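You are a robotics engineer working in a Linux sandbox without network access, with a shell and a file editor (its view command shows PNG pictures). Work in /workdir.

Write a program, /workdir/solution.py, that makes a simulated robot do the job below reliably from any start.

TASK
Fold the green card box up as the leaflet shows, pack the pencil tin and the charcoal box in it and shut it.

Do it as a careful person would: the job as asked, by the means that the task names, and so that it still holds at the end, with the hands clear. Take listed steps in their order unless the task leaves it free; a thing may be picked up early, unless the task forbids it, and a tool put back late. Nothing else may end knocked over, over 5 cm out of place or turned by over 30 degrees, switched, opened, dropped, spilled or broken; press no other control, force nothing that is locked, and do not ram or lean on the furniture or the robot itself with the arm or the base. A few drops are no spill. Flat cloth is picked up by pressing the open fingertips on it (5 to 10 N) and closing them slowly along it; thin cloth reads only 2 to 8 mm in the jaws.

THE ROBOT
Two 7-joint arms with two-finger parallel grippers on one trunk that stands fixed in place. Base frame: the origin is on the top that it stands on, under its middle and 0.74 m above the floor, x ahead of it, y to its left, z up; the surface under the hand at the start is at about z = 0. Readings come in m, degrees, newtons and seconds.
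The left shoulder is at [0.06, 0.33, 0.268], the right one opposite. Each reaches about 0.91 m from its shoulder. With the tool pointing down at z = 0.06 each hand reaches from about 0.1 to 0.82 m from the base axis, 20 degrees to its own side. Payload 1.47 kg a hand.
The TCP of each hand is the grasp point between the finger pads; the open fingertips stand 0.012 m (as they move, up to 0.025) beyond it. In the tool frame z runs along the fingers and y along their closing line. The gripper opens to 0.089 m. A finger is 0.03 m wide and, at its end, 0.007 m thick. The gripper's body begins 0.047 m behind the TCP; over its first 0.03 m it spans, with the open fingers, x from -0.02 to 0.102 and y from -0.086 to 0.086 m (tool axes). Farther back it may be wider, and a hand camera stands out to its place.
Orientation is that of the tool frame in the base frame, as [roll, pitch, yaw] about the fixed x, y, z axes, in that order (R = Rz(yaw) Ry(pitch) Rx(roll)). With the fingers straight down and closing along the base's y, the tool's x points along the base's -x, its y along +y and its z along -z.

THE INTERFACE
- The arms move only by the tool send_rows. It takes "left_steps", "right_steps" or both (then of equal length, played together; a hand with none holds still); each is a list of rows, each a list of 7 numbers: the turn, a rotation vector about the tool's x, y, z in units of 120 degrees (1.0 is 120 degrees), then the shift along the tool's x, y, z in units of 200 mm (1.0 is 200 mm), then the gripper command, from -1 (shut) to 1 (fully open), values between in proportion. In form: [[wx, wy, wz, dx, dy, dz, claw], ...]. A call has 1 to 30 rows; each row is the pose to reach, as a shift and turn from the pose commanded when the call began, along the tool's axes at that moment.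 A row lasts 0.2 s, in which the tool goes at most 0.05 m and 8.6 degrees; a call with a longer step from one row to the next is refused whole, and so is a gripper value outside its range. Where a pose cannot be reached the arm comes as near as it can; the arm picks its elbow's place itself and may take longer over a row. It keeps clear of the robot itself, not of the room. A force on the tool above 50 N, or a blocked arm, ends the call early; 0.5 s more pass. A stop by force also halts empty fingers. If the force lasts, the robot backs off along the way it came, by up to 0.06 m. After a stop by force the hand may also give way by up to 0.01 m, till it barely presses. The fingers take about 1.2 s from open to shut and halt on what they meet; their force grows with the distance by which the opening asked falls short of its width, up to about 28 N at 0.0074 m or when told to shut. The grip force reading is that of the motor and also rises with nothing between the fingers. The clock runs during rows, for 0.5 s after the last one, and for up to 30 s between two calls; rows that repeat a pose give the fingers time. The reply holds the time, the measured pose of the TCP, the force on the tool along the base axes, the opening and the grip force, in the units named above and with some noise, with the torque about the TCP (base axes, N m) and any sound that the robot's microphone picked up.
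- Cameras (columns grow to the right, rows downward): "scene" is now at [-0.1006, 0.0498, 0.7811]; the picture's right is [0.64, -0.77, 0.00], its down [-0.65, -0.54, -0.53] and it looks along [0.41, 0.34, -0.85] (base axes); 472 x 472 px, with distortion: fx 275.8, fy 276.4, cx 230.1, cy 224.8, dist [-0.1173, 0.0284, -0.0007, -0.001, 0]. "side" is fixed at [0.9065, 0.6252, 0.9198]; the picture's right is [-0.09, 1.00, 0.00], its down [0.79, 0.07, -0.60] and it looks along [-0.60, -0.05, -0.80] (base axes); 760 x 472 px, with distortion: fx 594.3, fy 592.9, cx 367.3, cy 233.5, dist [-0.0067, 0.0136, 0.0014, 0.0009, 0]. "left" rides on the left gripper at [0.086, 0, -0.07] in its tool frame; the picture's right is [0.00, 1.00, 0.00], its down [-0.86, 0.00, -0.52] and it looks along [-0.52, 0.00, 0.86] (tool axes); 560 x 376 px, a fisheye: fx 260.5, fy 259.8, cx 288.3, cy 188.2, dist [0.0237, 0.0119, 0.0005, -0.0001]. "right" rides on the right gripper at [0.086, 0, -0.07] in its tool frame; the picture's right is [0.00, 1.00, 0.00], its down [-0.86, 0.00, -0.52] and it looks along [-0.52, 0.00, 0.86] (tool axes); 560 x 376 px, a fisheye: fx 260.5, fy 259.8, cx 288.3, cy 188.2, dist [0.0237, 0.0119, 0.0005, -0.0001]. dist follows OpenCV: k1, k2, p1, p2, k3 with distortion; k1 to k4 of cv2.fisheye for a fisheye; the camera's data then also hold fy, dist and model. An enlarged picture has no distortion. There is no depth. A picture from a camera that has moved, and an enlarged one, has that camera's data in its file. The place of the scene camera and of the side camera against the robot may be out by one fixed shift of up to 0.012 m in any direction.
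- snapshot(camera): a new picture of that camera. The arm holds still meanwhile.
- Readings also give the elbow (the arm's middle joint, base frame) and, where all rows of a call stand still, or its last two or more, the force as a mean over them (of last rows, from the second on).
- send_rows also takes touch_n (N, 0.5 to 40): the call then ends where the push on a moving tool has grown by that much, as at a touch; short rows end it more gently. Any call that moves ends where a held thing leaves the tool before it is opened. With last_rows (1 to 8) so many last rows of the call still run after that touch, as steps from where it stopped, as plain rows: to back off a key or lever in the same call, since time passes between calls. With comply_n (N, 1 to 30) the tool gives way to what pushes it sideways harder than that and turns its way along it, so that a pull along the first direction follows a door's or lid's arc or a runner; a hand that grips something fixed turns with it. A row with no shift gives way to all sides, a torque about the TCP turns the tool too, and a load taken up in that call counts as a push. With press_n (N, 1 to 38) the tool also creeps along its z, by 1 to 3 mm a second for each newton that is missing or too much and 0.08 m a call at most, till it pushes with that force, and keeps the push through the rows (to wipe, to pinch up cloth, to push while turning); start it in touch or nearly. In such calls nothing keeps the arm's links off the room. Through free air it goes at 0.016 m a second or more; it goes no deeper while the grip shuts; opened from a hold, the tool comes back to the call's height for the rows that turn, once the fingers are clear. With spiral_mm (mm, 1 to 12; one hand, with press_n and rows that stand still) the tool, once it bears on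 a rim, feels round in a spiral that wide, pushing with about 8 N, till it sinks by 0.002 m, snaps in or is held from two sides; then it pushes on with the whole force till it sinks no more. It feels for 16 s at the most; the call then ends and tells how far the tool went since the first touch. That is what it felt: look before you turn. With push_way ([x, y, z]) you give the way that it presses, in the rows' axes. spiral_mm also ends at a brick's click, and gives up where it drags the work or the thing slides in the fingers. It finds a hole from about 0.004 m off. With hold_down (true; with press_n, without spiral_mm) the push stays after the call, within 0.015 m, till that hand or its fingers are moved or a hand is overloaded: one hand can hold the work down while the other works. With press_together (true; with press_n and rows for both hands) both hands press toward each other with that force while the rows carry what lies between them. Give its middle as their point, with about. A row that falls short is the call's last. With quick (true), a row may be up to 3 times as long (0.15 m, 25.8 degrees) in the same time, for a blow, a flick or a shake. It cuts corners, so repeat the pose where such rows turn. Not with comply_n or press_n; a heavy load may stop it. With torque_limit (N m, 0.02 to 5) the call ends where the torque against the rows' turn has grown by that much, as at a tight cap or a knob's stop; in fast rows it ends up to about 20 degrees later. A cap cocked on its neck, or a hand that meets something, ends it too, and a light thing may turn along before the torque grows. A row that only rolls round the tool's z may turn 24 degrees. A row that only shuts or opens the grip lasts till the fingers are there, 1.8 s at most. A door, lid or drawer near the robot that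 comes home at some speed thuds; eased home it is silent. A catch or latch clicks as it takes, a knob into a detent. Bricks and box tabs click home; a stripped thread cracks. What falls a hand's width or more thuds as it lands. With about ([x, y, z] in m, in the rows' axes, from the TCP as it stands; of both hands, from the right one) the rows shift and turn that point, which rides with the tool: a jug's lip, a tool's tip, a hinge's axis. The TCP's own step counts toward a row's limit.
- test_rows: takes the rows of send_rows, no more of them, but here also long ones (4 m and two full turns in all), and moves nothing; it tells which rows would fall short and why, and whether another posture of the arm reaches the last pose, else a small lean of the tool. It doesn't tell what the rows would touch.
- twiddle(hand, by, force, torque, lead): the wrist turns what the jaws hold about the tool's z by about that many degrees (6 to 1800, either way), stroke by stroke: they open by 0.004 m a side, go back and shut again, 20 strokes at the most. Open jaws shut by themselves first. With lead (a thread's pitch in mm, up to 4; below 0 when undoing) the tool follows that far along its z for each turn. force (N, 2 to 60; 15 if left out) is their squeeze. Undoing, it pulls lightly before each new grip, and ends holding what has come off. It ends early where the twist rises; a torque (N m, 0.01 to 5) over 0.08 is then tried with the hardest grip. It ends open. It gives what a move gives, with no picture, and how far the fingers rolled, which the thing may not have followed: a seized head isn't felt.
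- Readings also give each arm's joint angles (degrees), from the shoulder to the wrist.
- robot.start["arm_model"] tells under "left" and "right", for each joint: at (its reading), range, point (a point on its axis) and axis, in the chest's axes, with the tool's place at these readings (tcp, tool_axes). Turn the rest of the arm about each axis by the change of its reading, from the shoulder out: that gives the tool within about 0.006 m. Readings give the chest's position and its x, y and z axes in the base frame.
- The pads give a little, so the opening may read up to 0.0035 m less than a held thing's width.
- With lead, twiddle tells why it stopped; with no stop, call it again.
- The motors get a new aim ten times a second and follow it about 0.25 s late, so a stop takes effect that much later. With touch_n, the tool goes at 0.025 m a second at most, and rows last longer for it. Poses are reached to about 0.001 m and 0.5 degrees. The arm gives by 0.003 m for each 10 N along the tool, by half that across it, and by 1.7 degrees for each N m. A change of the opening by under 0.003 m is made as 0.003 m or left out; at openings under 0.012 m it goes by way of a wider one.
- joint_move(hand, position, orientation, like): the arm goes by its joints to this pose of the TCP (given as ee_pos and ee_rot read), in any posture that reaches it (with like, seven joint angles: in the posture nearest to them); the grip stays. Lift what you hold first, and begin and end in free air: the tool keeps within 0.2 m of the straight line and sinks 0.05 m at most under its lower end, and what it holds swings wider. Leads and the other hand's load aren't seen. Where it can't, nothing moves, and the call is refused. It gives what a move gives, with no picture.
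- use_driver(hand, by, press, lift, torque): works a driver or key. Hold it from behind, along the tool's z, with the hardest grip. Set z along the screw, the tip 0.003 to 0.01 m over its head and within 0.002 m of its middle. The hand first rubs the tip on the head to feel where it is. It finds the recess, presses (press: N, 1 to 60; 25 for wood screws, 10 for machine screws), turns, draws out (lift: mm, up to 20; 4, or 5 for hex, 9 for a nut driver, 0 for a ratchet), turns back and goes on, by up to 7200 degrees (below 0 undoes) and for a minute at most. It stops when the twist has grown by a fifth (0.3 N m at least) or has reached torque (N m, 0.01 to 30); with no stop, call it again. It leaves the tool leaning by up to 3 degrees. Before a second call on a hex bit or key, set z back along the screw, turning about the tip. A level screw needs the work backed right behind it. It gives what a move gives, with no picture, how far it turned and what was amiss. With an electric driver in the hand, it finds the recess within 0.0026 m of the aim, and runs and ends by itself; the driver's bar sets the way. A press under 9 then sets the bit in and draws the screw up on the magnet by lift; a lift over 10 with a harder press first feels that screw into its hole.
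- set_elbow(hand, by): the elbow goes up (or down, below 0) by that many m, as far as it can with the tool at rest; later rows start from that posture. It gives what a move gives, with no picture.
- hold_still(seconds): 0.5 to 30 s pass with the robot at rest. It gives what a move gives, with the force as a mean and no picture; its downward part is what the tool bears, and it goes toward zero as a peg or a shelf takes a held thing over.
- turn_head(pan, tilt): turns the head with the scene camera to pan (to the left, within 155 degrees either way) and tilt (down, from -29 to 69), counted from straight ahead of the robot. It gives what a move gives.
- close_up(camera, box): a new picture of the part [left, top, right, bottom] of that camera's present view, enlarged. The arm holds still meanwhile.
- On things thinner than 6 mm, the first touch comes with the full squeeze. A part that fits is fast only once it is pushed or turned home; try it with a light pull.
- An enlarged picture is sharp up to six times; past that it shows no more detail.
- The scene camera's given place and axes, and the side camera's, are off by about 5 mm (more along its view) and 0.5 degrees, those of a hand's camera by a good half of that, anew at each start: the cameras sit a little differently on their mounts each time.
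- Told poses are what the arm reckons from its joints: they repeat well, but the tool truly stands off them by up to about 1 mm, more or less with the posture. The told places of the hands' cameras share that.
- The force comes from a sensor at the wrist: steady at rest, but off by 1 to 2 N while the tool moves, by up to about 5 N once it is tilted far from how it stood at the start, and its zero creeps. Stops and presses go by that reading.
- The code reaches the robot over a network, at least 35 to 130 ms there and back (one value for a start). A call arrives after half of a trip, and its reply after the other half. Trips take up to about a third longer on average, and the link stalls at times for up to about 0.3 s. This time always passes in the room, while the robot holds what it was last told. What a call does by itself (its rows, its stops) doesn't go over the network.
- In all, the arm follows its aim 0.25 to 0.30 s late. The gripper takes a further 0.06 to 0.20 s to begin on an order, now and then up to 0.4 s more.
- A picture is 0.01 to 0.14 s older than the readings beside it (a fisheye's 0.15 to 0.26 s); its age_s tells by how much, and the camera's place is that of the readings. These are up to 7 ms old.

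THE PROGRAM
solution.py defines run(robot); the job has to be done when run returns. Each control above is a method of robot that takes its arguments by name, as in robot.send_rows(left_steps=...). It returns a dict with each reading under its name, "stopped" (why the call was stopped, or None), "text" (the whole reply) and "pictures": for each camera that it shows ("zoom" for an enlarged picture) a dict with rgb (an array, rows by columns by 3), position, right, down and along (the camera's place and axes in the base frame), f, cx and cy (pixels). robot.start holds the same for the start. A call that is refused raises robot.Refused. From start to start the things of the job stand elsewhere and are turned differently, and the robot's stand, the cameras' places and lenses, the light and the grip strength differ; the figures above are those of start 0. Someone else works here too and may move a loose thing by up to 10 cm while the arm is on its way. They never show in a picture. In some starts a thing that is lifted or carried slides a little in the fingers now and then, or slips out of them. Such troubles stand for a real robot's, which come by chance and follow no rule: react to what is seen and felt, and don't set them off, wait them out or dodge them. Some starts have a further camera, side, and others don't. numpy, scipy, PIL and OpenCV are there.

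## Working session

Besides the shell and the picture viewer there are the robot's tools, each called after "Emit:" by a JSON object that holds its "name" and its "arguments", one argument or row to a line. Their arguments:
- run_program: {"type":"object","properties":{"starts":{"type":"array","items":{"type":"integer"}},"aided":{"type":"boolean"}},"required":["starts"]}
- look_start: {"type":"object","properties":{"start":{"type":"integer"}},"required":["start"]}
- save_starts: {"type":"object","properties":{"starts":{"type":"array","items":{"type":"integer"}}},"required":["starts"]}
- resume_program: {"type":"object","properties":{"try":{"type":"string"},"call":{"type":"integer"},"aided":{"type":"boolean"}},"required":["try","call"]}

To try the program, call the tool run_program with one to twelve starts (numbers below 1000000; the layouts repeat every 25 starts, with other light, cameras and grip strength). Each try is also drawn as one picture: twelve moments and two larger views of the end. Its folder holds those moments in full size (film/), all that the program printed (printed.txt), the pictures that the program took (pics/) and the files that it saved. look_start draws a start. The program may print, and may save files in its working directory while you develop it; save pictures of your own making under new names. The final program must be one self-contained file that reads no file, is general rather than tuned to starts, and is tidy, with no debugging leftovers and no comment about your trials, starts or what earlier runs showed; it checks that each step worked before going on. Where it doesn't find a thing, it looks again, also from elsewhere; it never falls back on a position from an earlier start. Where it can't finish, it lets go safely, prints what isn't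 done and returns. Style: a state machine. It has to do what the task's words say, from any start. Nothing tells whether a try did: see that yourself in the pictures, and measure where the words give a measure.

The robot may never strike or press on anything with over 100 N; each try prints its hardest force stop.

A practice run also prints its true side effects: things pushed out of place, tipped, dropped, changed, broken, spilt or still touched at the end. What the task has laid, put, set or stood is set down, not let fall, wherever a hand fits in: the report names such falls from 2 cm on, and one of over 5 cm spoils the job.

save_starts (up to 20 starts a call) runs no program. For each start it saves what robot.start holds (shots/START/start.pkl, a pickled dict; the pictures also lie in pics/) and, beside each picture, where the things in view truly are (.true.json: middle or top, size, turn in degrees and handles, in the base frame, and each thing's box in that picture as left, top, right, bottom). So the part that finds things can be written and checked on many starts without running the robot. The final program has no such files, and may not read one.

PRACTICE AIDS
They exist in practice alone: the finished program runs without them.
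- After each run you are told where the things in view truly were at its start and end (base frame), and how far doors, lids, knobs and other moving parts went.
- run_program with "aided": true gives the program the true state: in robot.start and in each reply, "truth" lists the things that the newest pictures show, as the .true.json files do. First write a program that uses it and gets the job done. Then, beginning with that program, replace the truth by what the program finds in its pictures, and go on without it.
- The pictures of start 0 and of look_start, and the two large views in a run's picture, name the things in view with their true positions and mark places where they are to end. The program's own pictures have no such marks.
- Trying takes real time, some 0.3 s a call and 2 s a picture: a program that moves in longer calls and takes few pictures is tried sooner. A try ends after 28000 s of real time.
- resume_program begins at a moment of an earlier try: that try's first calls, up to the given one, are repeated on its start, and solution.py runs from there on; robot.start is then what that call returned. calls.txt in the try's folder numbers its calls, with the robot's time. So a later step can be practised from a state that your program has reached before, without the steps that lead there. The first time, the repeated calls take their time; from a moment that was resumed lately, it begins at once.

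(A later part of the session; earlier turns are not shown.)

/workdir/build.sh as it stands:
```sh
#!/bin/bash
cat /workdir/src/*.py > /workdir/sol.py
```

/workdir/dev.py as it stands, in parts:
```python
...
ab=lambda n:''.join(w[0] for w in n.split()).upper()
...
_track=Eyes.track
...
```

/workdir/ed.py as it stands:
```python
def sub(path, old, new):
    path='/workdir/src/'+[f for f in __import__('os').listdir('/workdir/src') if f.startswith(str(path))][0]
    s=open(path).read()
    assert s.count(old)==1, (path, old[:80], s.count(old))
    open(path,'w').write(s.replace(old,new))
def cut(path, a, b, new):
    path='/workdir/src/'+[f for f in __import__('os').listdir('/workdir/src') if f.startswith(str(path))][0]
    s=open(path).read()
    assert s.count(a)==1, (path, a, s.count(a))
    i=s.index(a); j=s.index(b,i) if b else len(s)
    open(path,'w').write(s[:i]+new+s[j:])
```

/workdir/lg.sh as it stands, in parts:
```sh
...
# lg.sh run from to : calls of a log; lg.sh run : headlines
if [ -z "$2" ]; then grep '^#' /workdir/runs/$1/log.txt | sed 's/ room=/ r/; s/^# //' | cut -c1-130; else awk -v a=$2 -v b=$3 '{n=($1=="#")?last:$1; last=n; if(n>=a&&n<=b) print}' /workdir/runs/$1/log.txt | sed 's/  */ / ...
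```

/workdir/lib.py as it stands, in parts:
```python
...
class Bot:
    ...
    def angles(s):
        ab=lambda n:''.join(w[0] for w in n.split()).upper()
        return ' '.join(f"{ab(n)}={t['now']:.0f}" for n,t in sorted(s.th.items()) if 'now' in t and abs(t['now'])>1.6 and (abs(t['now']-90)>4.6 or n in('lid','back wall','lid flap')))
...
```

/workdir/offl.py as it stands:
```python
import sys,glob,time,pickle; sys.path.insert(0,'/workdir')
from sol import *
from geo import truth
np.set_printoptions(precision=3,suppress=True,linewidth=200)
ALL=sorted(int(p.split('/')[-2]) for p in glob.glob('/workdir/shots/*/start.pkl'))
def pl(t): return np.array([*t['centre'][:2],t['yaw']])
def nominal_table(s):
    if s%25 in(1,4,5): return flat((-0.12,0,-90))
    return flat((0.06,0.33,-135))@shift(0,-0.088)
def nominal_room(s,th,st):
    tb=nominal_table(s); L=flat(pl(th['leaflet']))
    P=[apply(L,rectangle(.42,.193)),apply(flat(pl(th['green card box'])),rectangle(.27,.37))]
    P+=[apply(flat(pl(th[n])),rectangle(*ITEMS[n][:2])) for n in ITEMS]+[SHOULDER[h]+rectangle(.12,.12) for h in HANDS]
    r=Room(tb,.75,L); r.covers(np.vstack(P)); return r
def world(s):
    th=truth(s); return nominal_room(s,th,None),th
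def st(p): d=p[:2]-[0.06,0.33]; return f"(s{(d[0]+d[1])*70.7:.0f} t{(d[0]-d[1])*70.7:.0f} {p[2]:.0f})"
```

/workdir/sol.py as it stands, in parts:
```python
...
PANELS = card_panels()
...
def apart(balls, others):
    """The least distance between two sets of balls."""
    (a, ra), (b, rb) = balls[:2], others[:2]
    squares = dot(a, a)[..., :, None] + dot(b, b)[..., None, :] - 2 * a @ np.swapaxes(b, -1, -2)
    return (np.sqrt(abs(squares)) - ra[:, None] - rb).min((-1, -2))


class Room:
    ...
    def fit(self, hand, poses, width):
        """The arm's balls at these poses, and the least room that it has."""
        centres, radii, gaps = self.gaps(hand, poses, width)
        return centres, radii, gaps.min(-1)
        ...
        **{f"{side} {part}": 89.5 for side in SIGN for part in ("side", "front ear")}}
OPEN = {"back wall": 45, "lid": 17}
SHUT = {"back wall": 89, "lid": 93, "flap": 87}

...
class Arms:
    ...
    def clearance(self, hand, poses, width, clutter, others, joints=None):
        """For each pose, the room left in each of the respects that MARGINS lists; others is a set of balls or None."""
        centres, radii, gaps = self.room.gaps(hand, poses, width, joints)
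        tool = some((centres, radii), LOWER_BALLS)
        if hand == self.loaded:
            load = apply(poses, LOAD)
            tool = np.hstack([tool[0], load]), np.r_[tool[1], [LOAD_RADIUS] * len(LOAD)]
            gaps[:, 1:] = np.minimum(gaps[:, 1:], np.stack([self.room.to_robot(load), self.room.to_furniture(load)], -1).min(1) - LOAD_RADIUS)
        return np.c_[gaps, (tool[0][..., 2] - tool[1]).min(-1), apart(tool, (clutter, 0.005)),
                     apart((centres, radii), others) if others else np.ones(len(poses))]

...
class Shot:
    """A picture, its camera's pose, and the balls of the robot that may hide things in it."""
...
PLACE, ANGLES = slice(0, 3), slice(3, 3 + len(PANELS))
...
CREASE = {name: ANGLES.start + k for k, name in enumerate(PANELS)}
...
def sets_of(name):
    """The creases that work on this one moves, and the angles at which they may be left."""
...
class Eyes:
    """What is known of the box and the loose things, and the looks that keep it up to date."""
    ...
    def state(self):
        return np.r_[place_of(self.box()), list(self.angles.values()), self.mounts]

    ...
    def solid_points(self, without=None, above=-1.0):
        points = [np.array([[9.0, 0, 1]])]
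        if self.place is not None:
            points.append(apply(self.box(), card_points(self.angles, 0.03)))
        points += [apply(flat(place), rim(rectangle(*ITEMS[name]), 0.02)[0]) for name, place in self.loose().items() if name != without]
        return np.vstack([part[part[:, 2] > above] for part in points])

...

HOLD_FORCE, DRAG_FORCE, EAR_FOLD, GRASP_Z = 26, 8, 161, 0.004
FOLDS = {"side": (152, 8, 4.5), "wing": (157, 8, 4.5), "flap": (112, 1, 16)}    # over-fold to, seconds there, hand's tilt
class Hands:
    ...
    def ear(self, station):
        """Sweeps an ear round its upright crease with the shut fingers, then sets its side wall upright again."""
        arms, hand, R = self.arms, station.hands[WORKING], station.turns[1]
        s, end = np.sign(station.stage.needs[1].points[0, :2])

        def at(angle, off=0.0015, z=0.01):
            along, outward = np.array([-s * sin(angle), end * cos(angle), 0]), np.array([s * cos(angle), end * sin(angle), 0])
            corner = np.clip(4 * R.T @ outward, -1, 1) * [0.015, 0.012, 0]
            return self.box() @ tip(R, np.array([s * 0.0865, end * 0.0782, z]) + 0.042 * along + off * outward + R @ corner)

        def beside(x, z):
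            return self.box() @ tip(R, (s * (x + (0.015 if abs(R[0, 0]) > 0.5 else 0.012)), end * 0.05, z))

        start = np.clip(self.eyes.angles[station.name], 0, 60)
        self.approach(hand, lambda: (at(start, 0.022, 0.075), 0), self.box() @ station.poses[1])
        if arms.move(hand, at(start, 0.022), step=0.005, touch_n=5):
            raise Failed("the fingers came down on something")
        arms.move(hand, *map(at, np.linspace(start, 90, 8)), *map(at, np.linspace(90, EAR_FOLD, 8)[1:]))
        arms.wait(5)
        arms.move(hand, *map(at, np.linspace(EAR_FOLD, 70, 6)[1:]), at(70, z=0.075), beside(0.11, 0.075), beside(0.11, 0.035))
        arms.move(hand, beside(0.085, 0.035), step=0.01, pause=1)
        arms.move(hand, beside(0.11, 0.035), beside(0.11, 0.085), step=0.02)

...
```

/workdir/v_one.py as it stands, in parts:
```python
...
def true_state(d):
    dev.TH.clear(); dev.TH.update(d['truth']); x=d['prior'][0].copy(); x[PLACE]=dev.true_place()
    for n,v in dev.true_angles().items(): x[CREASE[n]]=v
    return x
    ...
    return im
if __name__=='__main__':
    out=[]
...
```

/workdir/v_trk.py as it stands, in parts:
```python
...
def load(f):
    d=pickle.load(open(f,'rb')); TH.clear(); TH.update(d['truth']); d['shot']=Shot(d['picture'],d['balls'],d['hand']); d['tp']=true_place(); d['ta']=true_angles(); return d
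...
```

```bash
cd /workdir; grep -l 'OK left back ear 87' runs/070*/log.txt; for s in 0 2 7 10; do grep -E 'hold (fold|ear)' runs/070_start$s/log.txt | sed 's/.*F=/F=/; s/w=[0-9.]* //; s/el=[0-9]* //' | tr -s ' ' | tr '\n' '|'; echo; done | cut -c1-900; grep -B22 'OK left back ear 87' runs/070_start*/log.txt -h | grep -v snap | sed 's/  */ /g' | cut -c1-150
```

```text
runs/070_start10/log.txt
F=[ 5.3 6.6 13.4] O=[-5 -5 23] RBE=-31 RFE=-31 RS=148|F=[-5.7 4.2 11.6] O=[ 4 -4 21] LBE=-44 LFE=-44 LS=151|F=[ 0.3 0.2 -0.1] O=[-2 2 29] |F=[-0.8 -0.3 0.1] O=[-1 4 30] |F=[-0.5 -0.3 -0.1] O=[-2 -3 22] |F=[ 1.2 -0.4 0. ] O=[-2 -2 22] |F=[-1. 1. 4.] O=[ 2 -4 25] |F=[2. 1.8 3.2] O=[-6 -1 27] |F=[0.1 2.8 1.8] O=[ 0 -4 27] |
F=[ 4. 4.9 11.2] O=[-6 1 30] RBE=-48 RFE=-48 RS=152|F=[-5.5 3.6 11.9] O=[ 4 -3 23] LBE=-25 LFE=-25 LS=145|F=[0.1 0.1 0.3] O=[-1 5 30] |F=[-0.8 -0. 0.3] O=[-1 4 29] |F=[-0.6 0.2 0.1] O=[-1 -1 26] |F=[0.7 0.1 0.2] O=[-1 1 27] |F=[-1.2 2.2 3.9] O=[ 4 -2 26] |F=[2. 1.2 2.7] O=[-3 1 28] |F=[0.7 3.9 2.3] O=[ 0 0 28] |
F=[ 4. 5.9 11.2] O=[-6 -3 27] RBE=-47 RFE=-47 RS=152|F=[-5.9 5.9 11.9] O=[ 3 -5 25] LBE=-40 LFE=-40 LS=150|F=[ 0.3 0.6 -0.3] O=[-1 3 28] |F=[-0.7 0.4 -0.1] O=[ 0 2 27] |F=[-0.7 -0.2 0.1] O=[-3 -2 27] |F=[0.5 0.1 0.4] O=[-3 -2 27] |F=[-0.4 2.4 4. ] O=[ 2 -4 25] |F=[2.1 2.6 3.7] O=[-5 -2 26] |F=[0.5 2.7 1.1] O=[-2 -2 27] |
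F=[ 4.5 6. 11.7] O=[-4 -1 26] RBE=-45 RFE=-45 RS=151|F=[-6.5 4.8 12.9] O=[ 1 -2 26] LBE=-28 LFE=-29 LS=147|F=[0.6 0.2 0.2] O=[ 2 4 30] |F=[-0.6 0.1 0.5] O=[ 2 2 28] |F=[-0.8 0.2 0. ] O=[ 1 -2 23] |F=[ 0.7 -0. 0.2] O=[ 1 0 24] |F=[-0.5 2.5 4.1] O=[ 3 1 28] LW=155|F=[1.8 2.6 3.7] O=[ 0 -1 28] |F=[-0.2 3.4 -0.2] O=[ 1 -2 27] |
 61 trk lr (370,469,167.7) n=358 f=0.89 sd=0.4,0.08 0s
 61 ERR (1,1,0.1) F-4
 62 t=118 send approach<hold:1403 r tip=[ 0.2 252. 100.7] F=[ 0.3 0.7 -0.6] w=0.0 
 63 t=122 send hold<crease:1420 r tip=[ 1.4 251.6 22.4] F=[ 0.2 0.6 -0.5] w=0.0 
 64 t=123 send hold<crease:1422 r tip=[ 1.7 251.5 14.6] F=[ 0.3 0.4 -0.4] w=0.0 
 65 t=126 send hold<crease:1427 r tip=[ 1.7 251.6 13.6] F=[ 2.4 4.9 29.9] w=0.0 
 66 t=132 send travel<approach:849 l tip=[-123. 120.9 74.7] F=[-0. 0.1 0.3] w=0.0 O=[ 2 5 30] 
 68 trk lr (370,469,167.9) n=376 f=0.90 sd=0.4,0.09 0s
 68 ERR (0,1,0.2) c(12,-3,-1.8)
 69 t=133 send approach<ear:1403 l tip=[-123.5 121.1 74.9] F=[0. 0. 0.3] w=0.0 O=[ 2 5 30] 
 70 t=136 send ear<crease:1522 l tip=[-123. 120.8 9.7] F=[0.1 0.2 0. ] w=0.0 O=[ 2 5 30] 
 71 t=140 send ear<crease:1524 l tip=[-56. 51.1 9.9] F=[0.3 0.8 0.5] w=0.0 O=[ 3 5 30] LBE=155 LS=82
 72 t=146 hold ear<crease:1525 l tip=[-56. 51.1 9.9] F=[0.6 0.2 0.2] w=0.0 O=[ 2 4 30] 
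 73 t=148 send ear<crease:1526 l tip=[-125. 50.9 34.5] F=[0.4 0.2 0.2] w=0.0 O=[ 2 2 27] LBE=87 LS=71
 74 t=150 send ear<crease:1527 l tip=[-102.1 50.5 35.3] F=[-4. 0.2 0.1] w=0.0 O=[ 2 2 27] LS=92
 75 t=152 send ear<crease:1528 l tip=[-125.1 50.5 85.1] F=[-0. 0.2 0.2] w=0.0 O=[ 2 2 27] LS=88
 77 trk lr (371,469,167.8) n=363 f=0.90 sd=0.4,0.09 LBE=87~1.6(14, 3) 0s
 77 ERR (1,1,-0.7) RS+4 c(12,-3,-1.8)
# OK left back ear 87 true 87
```

```bash
cd /workdir; for s in 0 7; do awk '/crease  \[lid/{f=1} f' runs/070_start$s/log.txt | grep -v snap | sed 's/  */ /g; s/ send / /' | cut -c1-140; done
```

```text
# 499 t=961 crease [lid] v0 by right room=24 at (356,488,154.9)
 500 t=968 travel<approach:849 l tip=[ -0.8 -133.6 102.4] F=[ 0.1 -0.6 0.1] w=0.0 
 501 t=969 set_ travel<approach:849 !!left hand out of reach, approa row 1
 502 t=970 hold travel<approach:849 l tip=[ -1. -133.3 102.4] F=[-0. -0.7 0. ] w=0.0 
 503 t=971 travel<approach:849 l tip=[ 0.1 -133.7 104.4] F=[-0.4 -0.4 0.1] w=0.0 
 504 trk l (355,489,155.6) n=119 f=0.68 sd=0.4,0.24 1s
 504 ERR (-1,2,0.1) RFE-9 WT+27 IW-18 F-6
 505 t=973 approach<lid:1403 l tip=[ 0. -133.6 104.3] F=[-0.1 -0.6 0.1] w=0.0 
 506 t=976 lid<crease:1630 l tip=[ 0.8 -122.8 33.7] F=[ 0. -0.8 0. ] w=0.0 el=44 
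 507 t=979 travel<approach:849 r tip=[-167.2 359.5 124.2] F=[-0.5 -0.4 0.4] w=0.0 O=[ 0 -1 0] 
 508 t=982 travel<approach:849 r tip=[ -0.3 209.9 84.2] F=[-0.7 -0.6 -0.4] w=0.0 O=[ 0 -1 0] 
 509 t=982 set_ travel<approach:849 !!right hand out of reach, appro row 1
 511 trk lr (355,490,155.1) n=141 f=0.64 sd=0.4,0.09 1s
 511 ERR (-1,1,-0.3) RFE-9 WT+27 IW-17
 512 t=984 approach<lid:1403 r tip=[ -0.5 210. 84.3] F=[-0.5 -0.4 -0.1] w=0.0 O=[ 0 -1 0] 
 513 t=985 lid<crease:1634 l tip=[ 0.7 -97.8 34.3] F=[ 0.2 -0.6 0.2] w=0.0 el=40 
 514 t=992 swing<lid:1627 r tip=[-0.2 28.1 76.8] F=[-0.2 -0.8 2.3] w=0.0 O=[ 0 -1 0] BW=90 F=59 L=66
 515 t=992 swing<lid:1627 r tip=[-0.2 28.2 76.8] F=[-0.4 -0.8 2.3] w=0.0 O=[ 0 -1 0] 
 516 t=994 lid<crease:1637 l tip=[ 0.5 -113.9 56.3] F=[-0.2 -0.6 0. ] w=0.0 
 517 t=997 lid<crease:1638 l tip=[ 0.8 -82.4 55.3] F=[-0.2 -2.9 -0.3] w=0.0 F=96 L=61
 518 t=1001 swing<lid:1627 r tip=[ 0.4 19. 69. ] F=[-0.8 7.1 11.1] w=0.0 O=[ 0 -6 0] F=116 L=74
 519 t=1003 lid<crease:1640 l tip=[ 0.6 -124.5 58.4] F=[-0.1 -0.7 0.3] w=0.0 BW=88 F=89 L=90
 520 t=1005 swing<lid:1627 r tip=[ 0.4 13.4 54.5] F=[-1. 2.5 8.7] w=0.0 O=[ 0 -1 0] BW=91 L=92 RBE=94
 521 t=1008 hold lid<crease:1642 r tip=[ 0.5 13.2 54.5] F=[-0.9 1.7 8.4] w=0.0 O=[ 0 -1 0] 
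 522 t=1011 lid<crease:1643 r tip=[ -0. 15.3 132.2] F=[-0.6 -0.5 -0.2] w=0.0 O=[ 0 -1 0] BW=88 F=86 L=94 RBE=90
 523 t=1012 lid<crease:1644 l tip=[ 0.7 -125.1 106.4] F=[-0.1 -0.4 0.1] w=0.0 
 525 trk lr (361,497,155.4) n=292 f=0.74 sd=0.4,0.13 L=94~0.7(62, 12) 0s
 525 ERR (-4,2,-0.2) FW-4 RFE-9 WT+30 LS+5 IW-22 LFE-4
# OK lid 94 true 94
 526 t=1013 let_go<finish:1958 l tip=[ 2.3 -116.3 106.5] F=[-0.1 -0.6 0.1] w=0.0 
 527 t=1014 let_go<finish:1958 r tip=[ 2.1 24.3 132.6] F=[-0.6 -0.5 -0.2] w=0.0 
# END missing [] t=1014 calls=527 wall=1105 cpu=85
# 462 t=927 crease [lid] v0 by right room=24 at (467,440,140.6)
 463 t=933 travel<approach:849 l tip=[ -0.4 -133.7 102.4] F=[0.4 0.5 0.1] w=0.0 
 464 t=934 hold travel<approach:849 l tip=[ -0.6 -133.3 102.8] F=[-0.3 0.7 0.2] w=0.0 
 466 trk lr (468,442,140.6) n=223 f=0.64 sd=0.5,0.24 1s
 466 ERR (-1,0,-0.0) RFE-7 IW-13 LFE-6 LW+5 F-5
 467 t=936 approach<lid:1403 l tip=[ -0.6 -134.2 102.7] F=[-0.4 0.7 0.4] w=0.0 
 468 t=940 lid<crease:1630 l tip=[ -0.4 -123.6 32.3] F=[-0.3 0.5 0.4] w=0.0 
 469 t=947 travel<approach:849 r tip=[-84.6 356.8 218.5] F=[ 0.3 -0.2 -0.4] w=0.0 O=[0 1 1] 
 470 t=951 travel<approach:849 r tip=[ 0.1 213.9 77.5] F=[ 0.7 0.3 -0.3] w=0.0 O=[0 1 1] 
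 472 trk lr (466,442,140.6) n=112 f=0.65 sd=0.3,0.12 1s
 472 ERR (-0,1,-0.0) RFE-6 IW-13 LFE-8 LW+4
 473 t=953 approach<lid:1403 r tip=[ -1.1 213.8 77.9] F=[ 0.3 0.1 -0.7] w=0.0 O=[0 0 1] 
 474 t=954 lid<crease:1634 l tip=[ -0.5 -97.7 33. ] F=[-0.6 0.1 0.5] w=0.0 
 475 t=960 swing<lid:1627 r tip=[-0.3 28.1 75.8] F=[-0.2 -0.7 2.3] w=0.0 O=[0 0 0] BW=90 F=59 L=67
 476 t=961 swing<lid:1627 r tip=[-0.2 28.3 76. ] F=[ 0.1 -0.3 1.8] w=0.0 O=[0 0 0] 
 477 t=964 lid<crease:1637 l tip=[ 0.4 -115.3 54.9] F=[ 0.3 0.8 -0.1] w=0.0 
 478 t=967 lid<crease:1638 l tip=[ 0.6 -83.8 55.2] F=[ 0.6 -2.3 -0.1] w=0.0 F=94 L=61
 479 t=971 swing<lid:1627 r tip=[ 0.3 19. 67.7] F=[-0.4 7.2 9.6] w=0.0 O=[ 0 -5 0] F=115 L=75
 480 t=973 lid<crease:1640 l tip=[ -0.5 -124.7 56.8] F=[-0.1 0.9 0. ] w=0.0 BW=88 F=90 L=90
 481 t=975 swing<lid:1627 r tip=[ 0.1 14.3 53.9] F=[-0.4 2.4 7.6] w=0.0 O=[0 1 0] BW=90 F=88 LBE=93 L=92
 482 t=979 hold lid<crease:1642 r tip=[ 0.1 14. 53.9] F=[0.1 1.3 7.5] w=0.0 O=[0 1 0] 
 483 t=981 lid<crease:1643 r tip=[ -0.3 15.2 132. ] F=[ 0.5 -0.8 -0.6] w=0.0 O=[0 1 0] BW=88 F=85 LBE=90 L=94
 484 t=983 lid<crease:1644 l tip=[ 0.2 -124.4 105.4] F=[ 0. 0.9 -0.4] w=0.0 
 486 trk lr (470,449,141.1) n=265 f=0.78 sd=0.3,0.13 L=96~0.5(94, 9) 0s
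 486 ERR (-1,2,-0.4) RFE-5 IW-13 LFE-8 BW-4 LW+4
# OK lid 96 true 94
 487 t=984 let_go<finish:1958 l tip=[ -2.3 -116.4 104.8] F=[-0.1 0.7 -0.2] w=0.0 
 488 t=984 let_go<finish:1958 r tip=[ -1.7 23.6 132.9] F=[ 0.7 -0.4 -0.4] w=0.0 
# END missing [] t=984 calls=488 wall=1100 cpu=111
```

```bash
cd /workdir; export OMP_NUM_THREADS=1 OPENBLAS_NUM_THREADS=1; python - <<'EOF'
from ed import *
sub(30,'OPEN = {"back wall": 45, "lid": 17}','OPEN = {"back wall": 44, "lid": 12}')
sub(30,'SHUT = {"back wall": 89, "lid": 93, "flap": 87}','SHUT = {"back wall": 88, "lid": 94, "flap": 86}')
sub(60,"= 26, 8, 161, 0.004","= 26, 8, 162, 0.004")
sub(60,"start = np.clip(self.eyes.angles[station.name], 0, 60)","start = np.clip(self.eyes.angles[station.name] - 12, -12, 55)")
sub(40,"apart(tool, (clutter, 0.005)),","apart(tool, (clutter, 0.005 + 0.12 * np.maximum(clutter[:, 2] - 0.06, 0))),")
sub(55,"points = [np.array([[9.0, 0, 1]])]","points = [np.array([[9.0, 0, 0.05]])]")
EOF
./build.sh; cat > v_rep.py <<'EOF'
"""replay the tracker: v_rep.py run n_k[:worked] ... with true angles before / as stored"""
from v_one import *
class A: room=None; loaded=None
def replay(f,worked=None,angles=None,stored=False):
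    d=pickle.load(open(f,'rb')); S=[Shot(*s[1:]) for s in d['shots']]; x=true_state(d); p=d['prior'][0]
    e=Eyes(A()); e.place=p[PLACE]; e.mounts=p[ANGLES.stop:]; e.angles=dict(zip(PANELS,(p if stored else x)[ANGLES])); e.angles.update(angles or {})
    e.covariance=d['prior'][1].copy(); e.covariance[ANGLES]=0; e.covariance[:,ANGLES]=0
    t=time.time(); fit=dev._track(e,S,worked,d['slack'])
    print(f.split('/',1)[1],len(S),f'n={fit.found.sum()} f={fit.found.mean():.2f} sc={fit.score:.0f}',np.round((fit.state-x)[:3]*[1000,1000,1],1),*[f"{dev.ab(w)}={fit.state[CREASE[w]]:.0f}/{x[CREASE[w]]:.0f}" for w in (sets_of(worked)[0] if worked else [])],f'{time.time()-t:.1f}s')
    return S,fit
if __name__=='__main__':
    for f in sorted(glob.glob('runs/070_start10/trk_4[2-9]*.pkl')): replay(f,'lid',SHUT)
    for f in ['runs/070_start7/trk_486_2.pkl','runs/070_start0/trk_525_2.pkl','runs/070_start2/trk_522_2.pkl']: replay(f,'lid',OPEN)
EOF
python v_rep.py
```

```text
070_start10/trk_420_1.pkl 1 n=32 f=0.33 sc=12 [ -33.6 -158.8    1.3] BW=89/9 L=94/34 1.1s
070_start10/trk_420_2.pkl 2 n=204 f=0.49 sc=79 [ 0.2 -0.2  0.1] BW=95/9 L=82/34 2.2s
070_start10/trk_424_1.pkl 1 n=278 f=0.66 sc=255 [ 3.9  1.4 -0.1] BW=2/9 L=42/34 0.9s
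070_start10/trk_424_3.pkl 3 n=398 f=0.55 sc=187 [2.3 0.1 0.2] BW=96/9 L=82/34 3.2s
070_start10/trk_428_2.pkl 2 n=388 f=0.67 sc=388 [ 1.4 -0.2 -0.1] BW=5/9 L=40/33 1.4s
070_start10/trk_431_2.pkl 2 n=372 f=0.62 sc=351 [ 1.8 -2.8 -0.2] BW=4/9 L=42/33 1.5s
070_start10/trk_439_2.pkl 2 n=389 f=0.70 sc=440 [ 2.  -0.4 -1.3] BW=11/9 L=31/33 0.9s
070_start10/trk_445_2.pkl 2 n=299 f=0.63 sc=311 [ 0.8  0.2 -0.2] BW=11/9 L=31/33 1.4s
070_start10/trk_451_2.pkl 2 n=131 f=0.64 sc=317 [-0.4 -1.9  0.1] BW=45/7 L=-0/32 2.0s
070_start10/trk_459_1.pkl 1 n=138 f=0.73 sc=341 [  4.3 -16.5  -0.3] BW=92/68 L=34/58 1.1s
070_start10/trk_459_2.pkl 2 n=223 f=0.61 sc=378 [ 0.3 -0.9  0. ] BW=69/68 L=56/58 2.2s
070_start10/trk_464_1.pkl 1 n=81 f=0.78 sc=145 [2.1 0.3 0. ] BW=18/21 L=38/35 1.1s
070_start10/trk_464_2.pkl 2 n=164 f=0.58 sc=334 [-3.   1.6  0.8] BW=10/21 L=48/35 2.0s
070_start10/trk_466_1.pkl 1 n=184 f=0.73 sc=269 [-0.4 -0.7 -0. ] BW=1/21 L=60/35 1.1s
070_start10/trk_466_2.pkl 2 n=248 f=0.75 sc=382 [ 1.  -0.8 -0.2] BW=20/21 L=36/35 2.0s
070_start10/trk_470_1.pkl 1 n=79 f=0.81 sc=144 [ 2.   0.1 -0.1] BW=18/21 L=38/35 0.8s
070_start10/trk_470_2.pkl 2 n=249 f=0.74 sc=390 [ 1.1 -0.4  0.2] BW=11/21 L=48/35 1.9s
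070_start10/trk_472_1.pkl 1 n=127 f=0.47 sc=223 [ 2.1 -0.4  0.2] BW=56/21 L=-3/35 1.1s
070_start10/trk_472_3.pkl 3 n=390 f=0.67 sc=647 [ 0.6 -0.1  0.3] BW=14/21 L=43/35 3.0s
070_start10/trk_474_4.pkl 4 n=546 f=0.71 sc=814 [0.6 0.3 0.2] BW=13/21 L=45/35 3.9s
070_start10/trk_479_2.pkl 2 n=206 f=0.75 sc=336 [ 3.  -0.9 -0.3] BW=14/21 L=44/35 2.0s
070_start10/trk_487_2.pkl 2 n=260 f=0.73 sc=372 [ 1.7 -0.8  0.3] BW=19/20 L=36/35 0.8s
070_start10/trk_490_2.pkl 2 n=243 f=0.74 sc=303 [ 1.3 -0.8  0.5] BW=20/20 L=35/35 0.8s
070_start10/trk_497_1.pkl 1 n=125 f=0.61 sc=184 [ 1.9 -5.2 -1.1] BW=74/20 L=95/98 1.0s
070_start10/trk_497_2.pkl 2 n=249 f=0.61 sc=326 [-0.2 -1.7 -0.8] BW=6/20 L=94/98 2.0s
070_start10/trk_499_1.pkl 1 n=58 f=0.47 sc=58 [ -44.6 -142.2   -7.1] BW=66/20 L=90/98 1.0s
070_start10/trk_499_3.pkl 3 n=416 f=0.57 sc=393 [-0.1 -1.6 -0.7] BW=6/20 L=94/98 3.1s
070_start7/trk_486_2.pkl 2 n=274 f=0.84 sc=506 [-0.3 -1.8 -0.5] BW=83/88 L=97/94 2.0s
070_start0/trk_525_2.pkl 2 n=302 f=0.83 sc=520 [ 2.5 -2.5 -0.3] BW=87/88 L=95/94 1.9s
070_start2/trk_522_2.pkl 2 n=290 f=0.72 sc=449 [-0.1 -0.6 -0.1] BW=86/88 L=94/95 1.9s
```

```bash
cd /workdir; wc -l src/*.py sol.py; cat build.sh; ls
```

```text
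   218 src/10_geometry.py
   157 src/20_room.py
   255 src/30_plan.py
   222 src/40_arms.py
   125 src/50_shot.py
   165 src/52_fit.py
   256 src/55_eyes.py
   439 src/60_skills.py
   175 src/70_job.py
  2012 sol.py
  4024 total
#!/bin/bash
cat /workdir/src/*.py > /workdir/sol.py
__pycache__
an_coll.py
build.sh
dev.py
dev_old.py
ed.py
exp_coll.py
exp_sides.py
fake.py
fit_coll.py
fit_coll2.py
fit_coll3.py
fk.py
geo.py
hh.py
kin.py
kin2.py
lg.sh
lib.py
maps.py
mont.py
offl.py
p_test.py
pics
pr.sh
runs
shots
sol.py
solution.py
src
src_ctx6
start0
steps.py
stub.py
tab.py
v_balls.py
v_ch.py
v_col.py
v_crop.py
v_itm.py
v_its.py
v_leaf.py
v_one.py
v_rep.py
v_res.py
v_sur.py
v_trk.py
```

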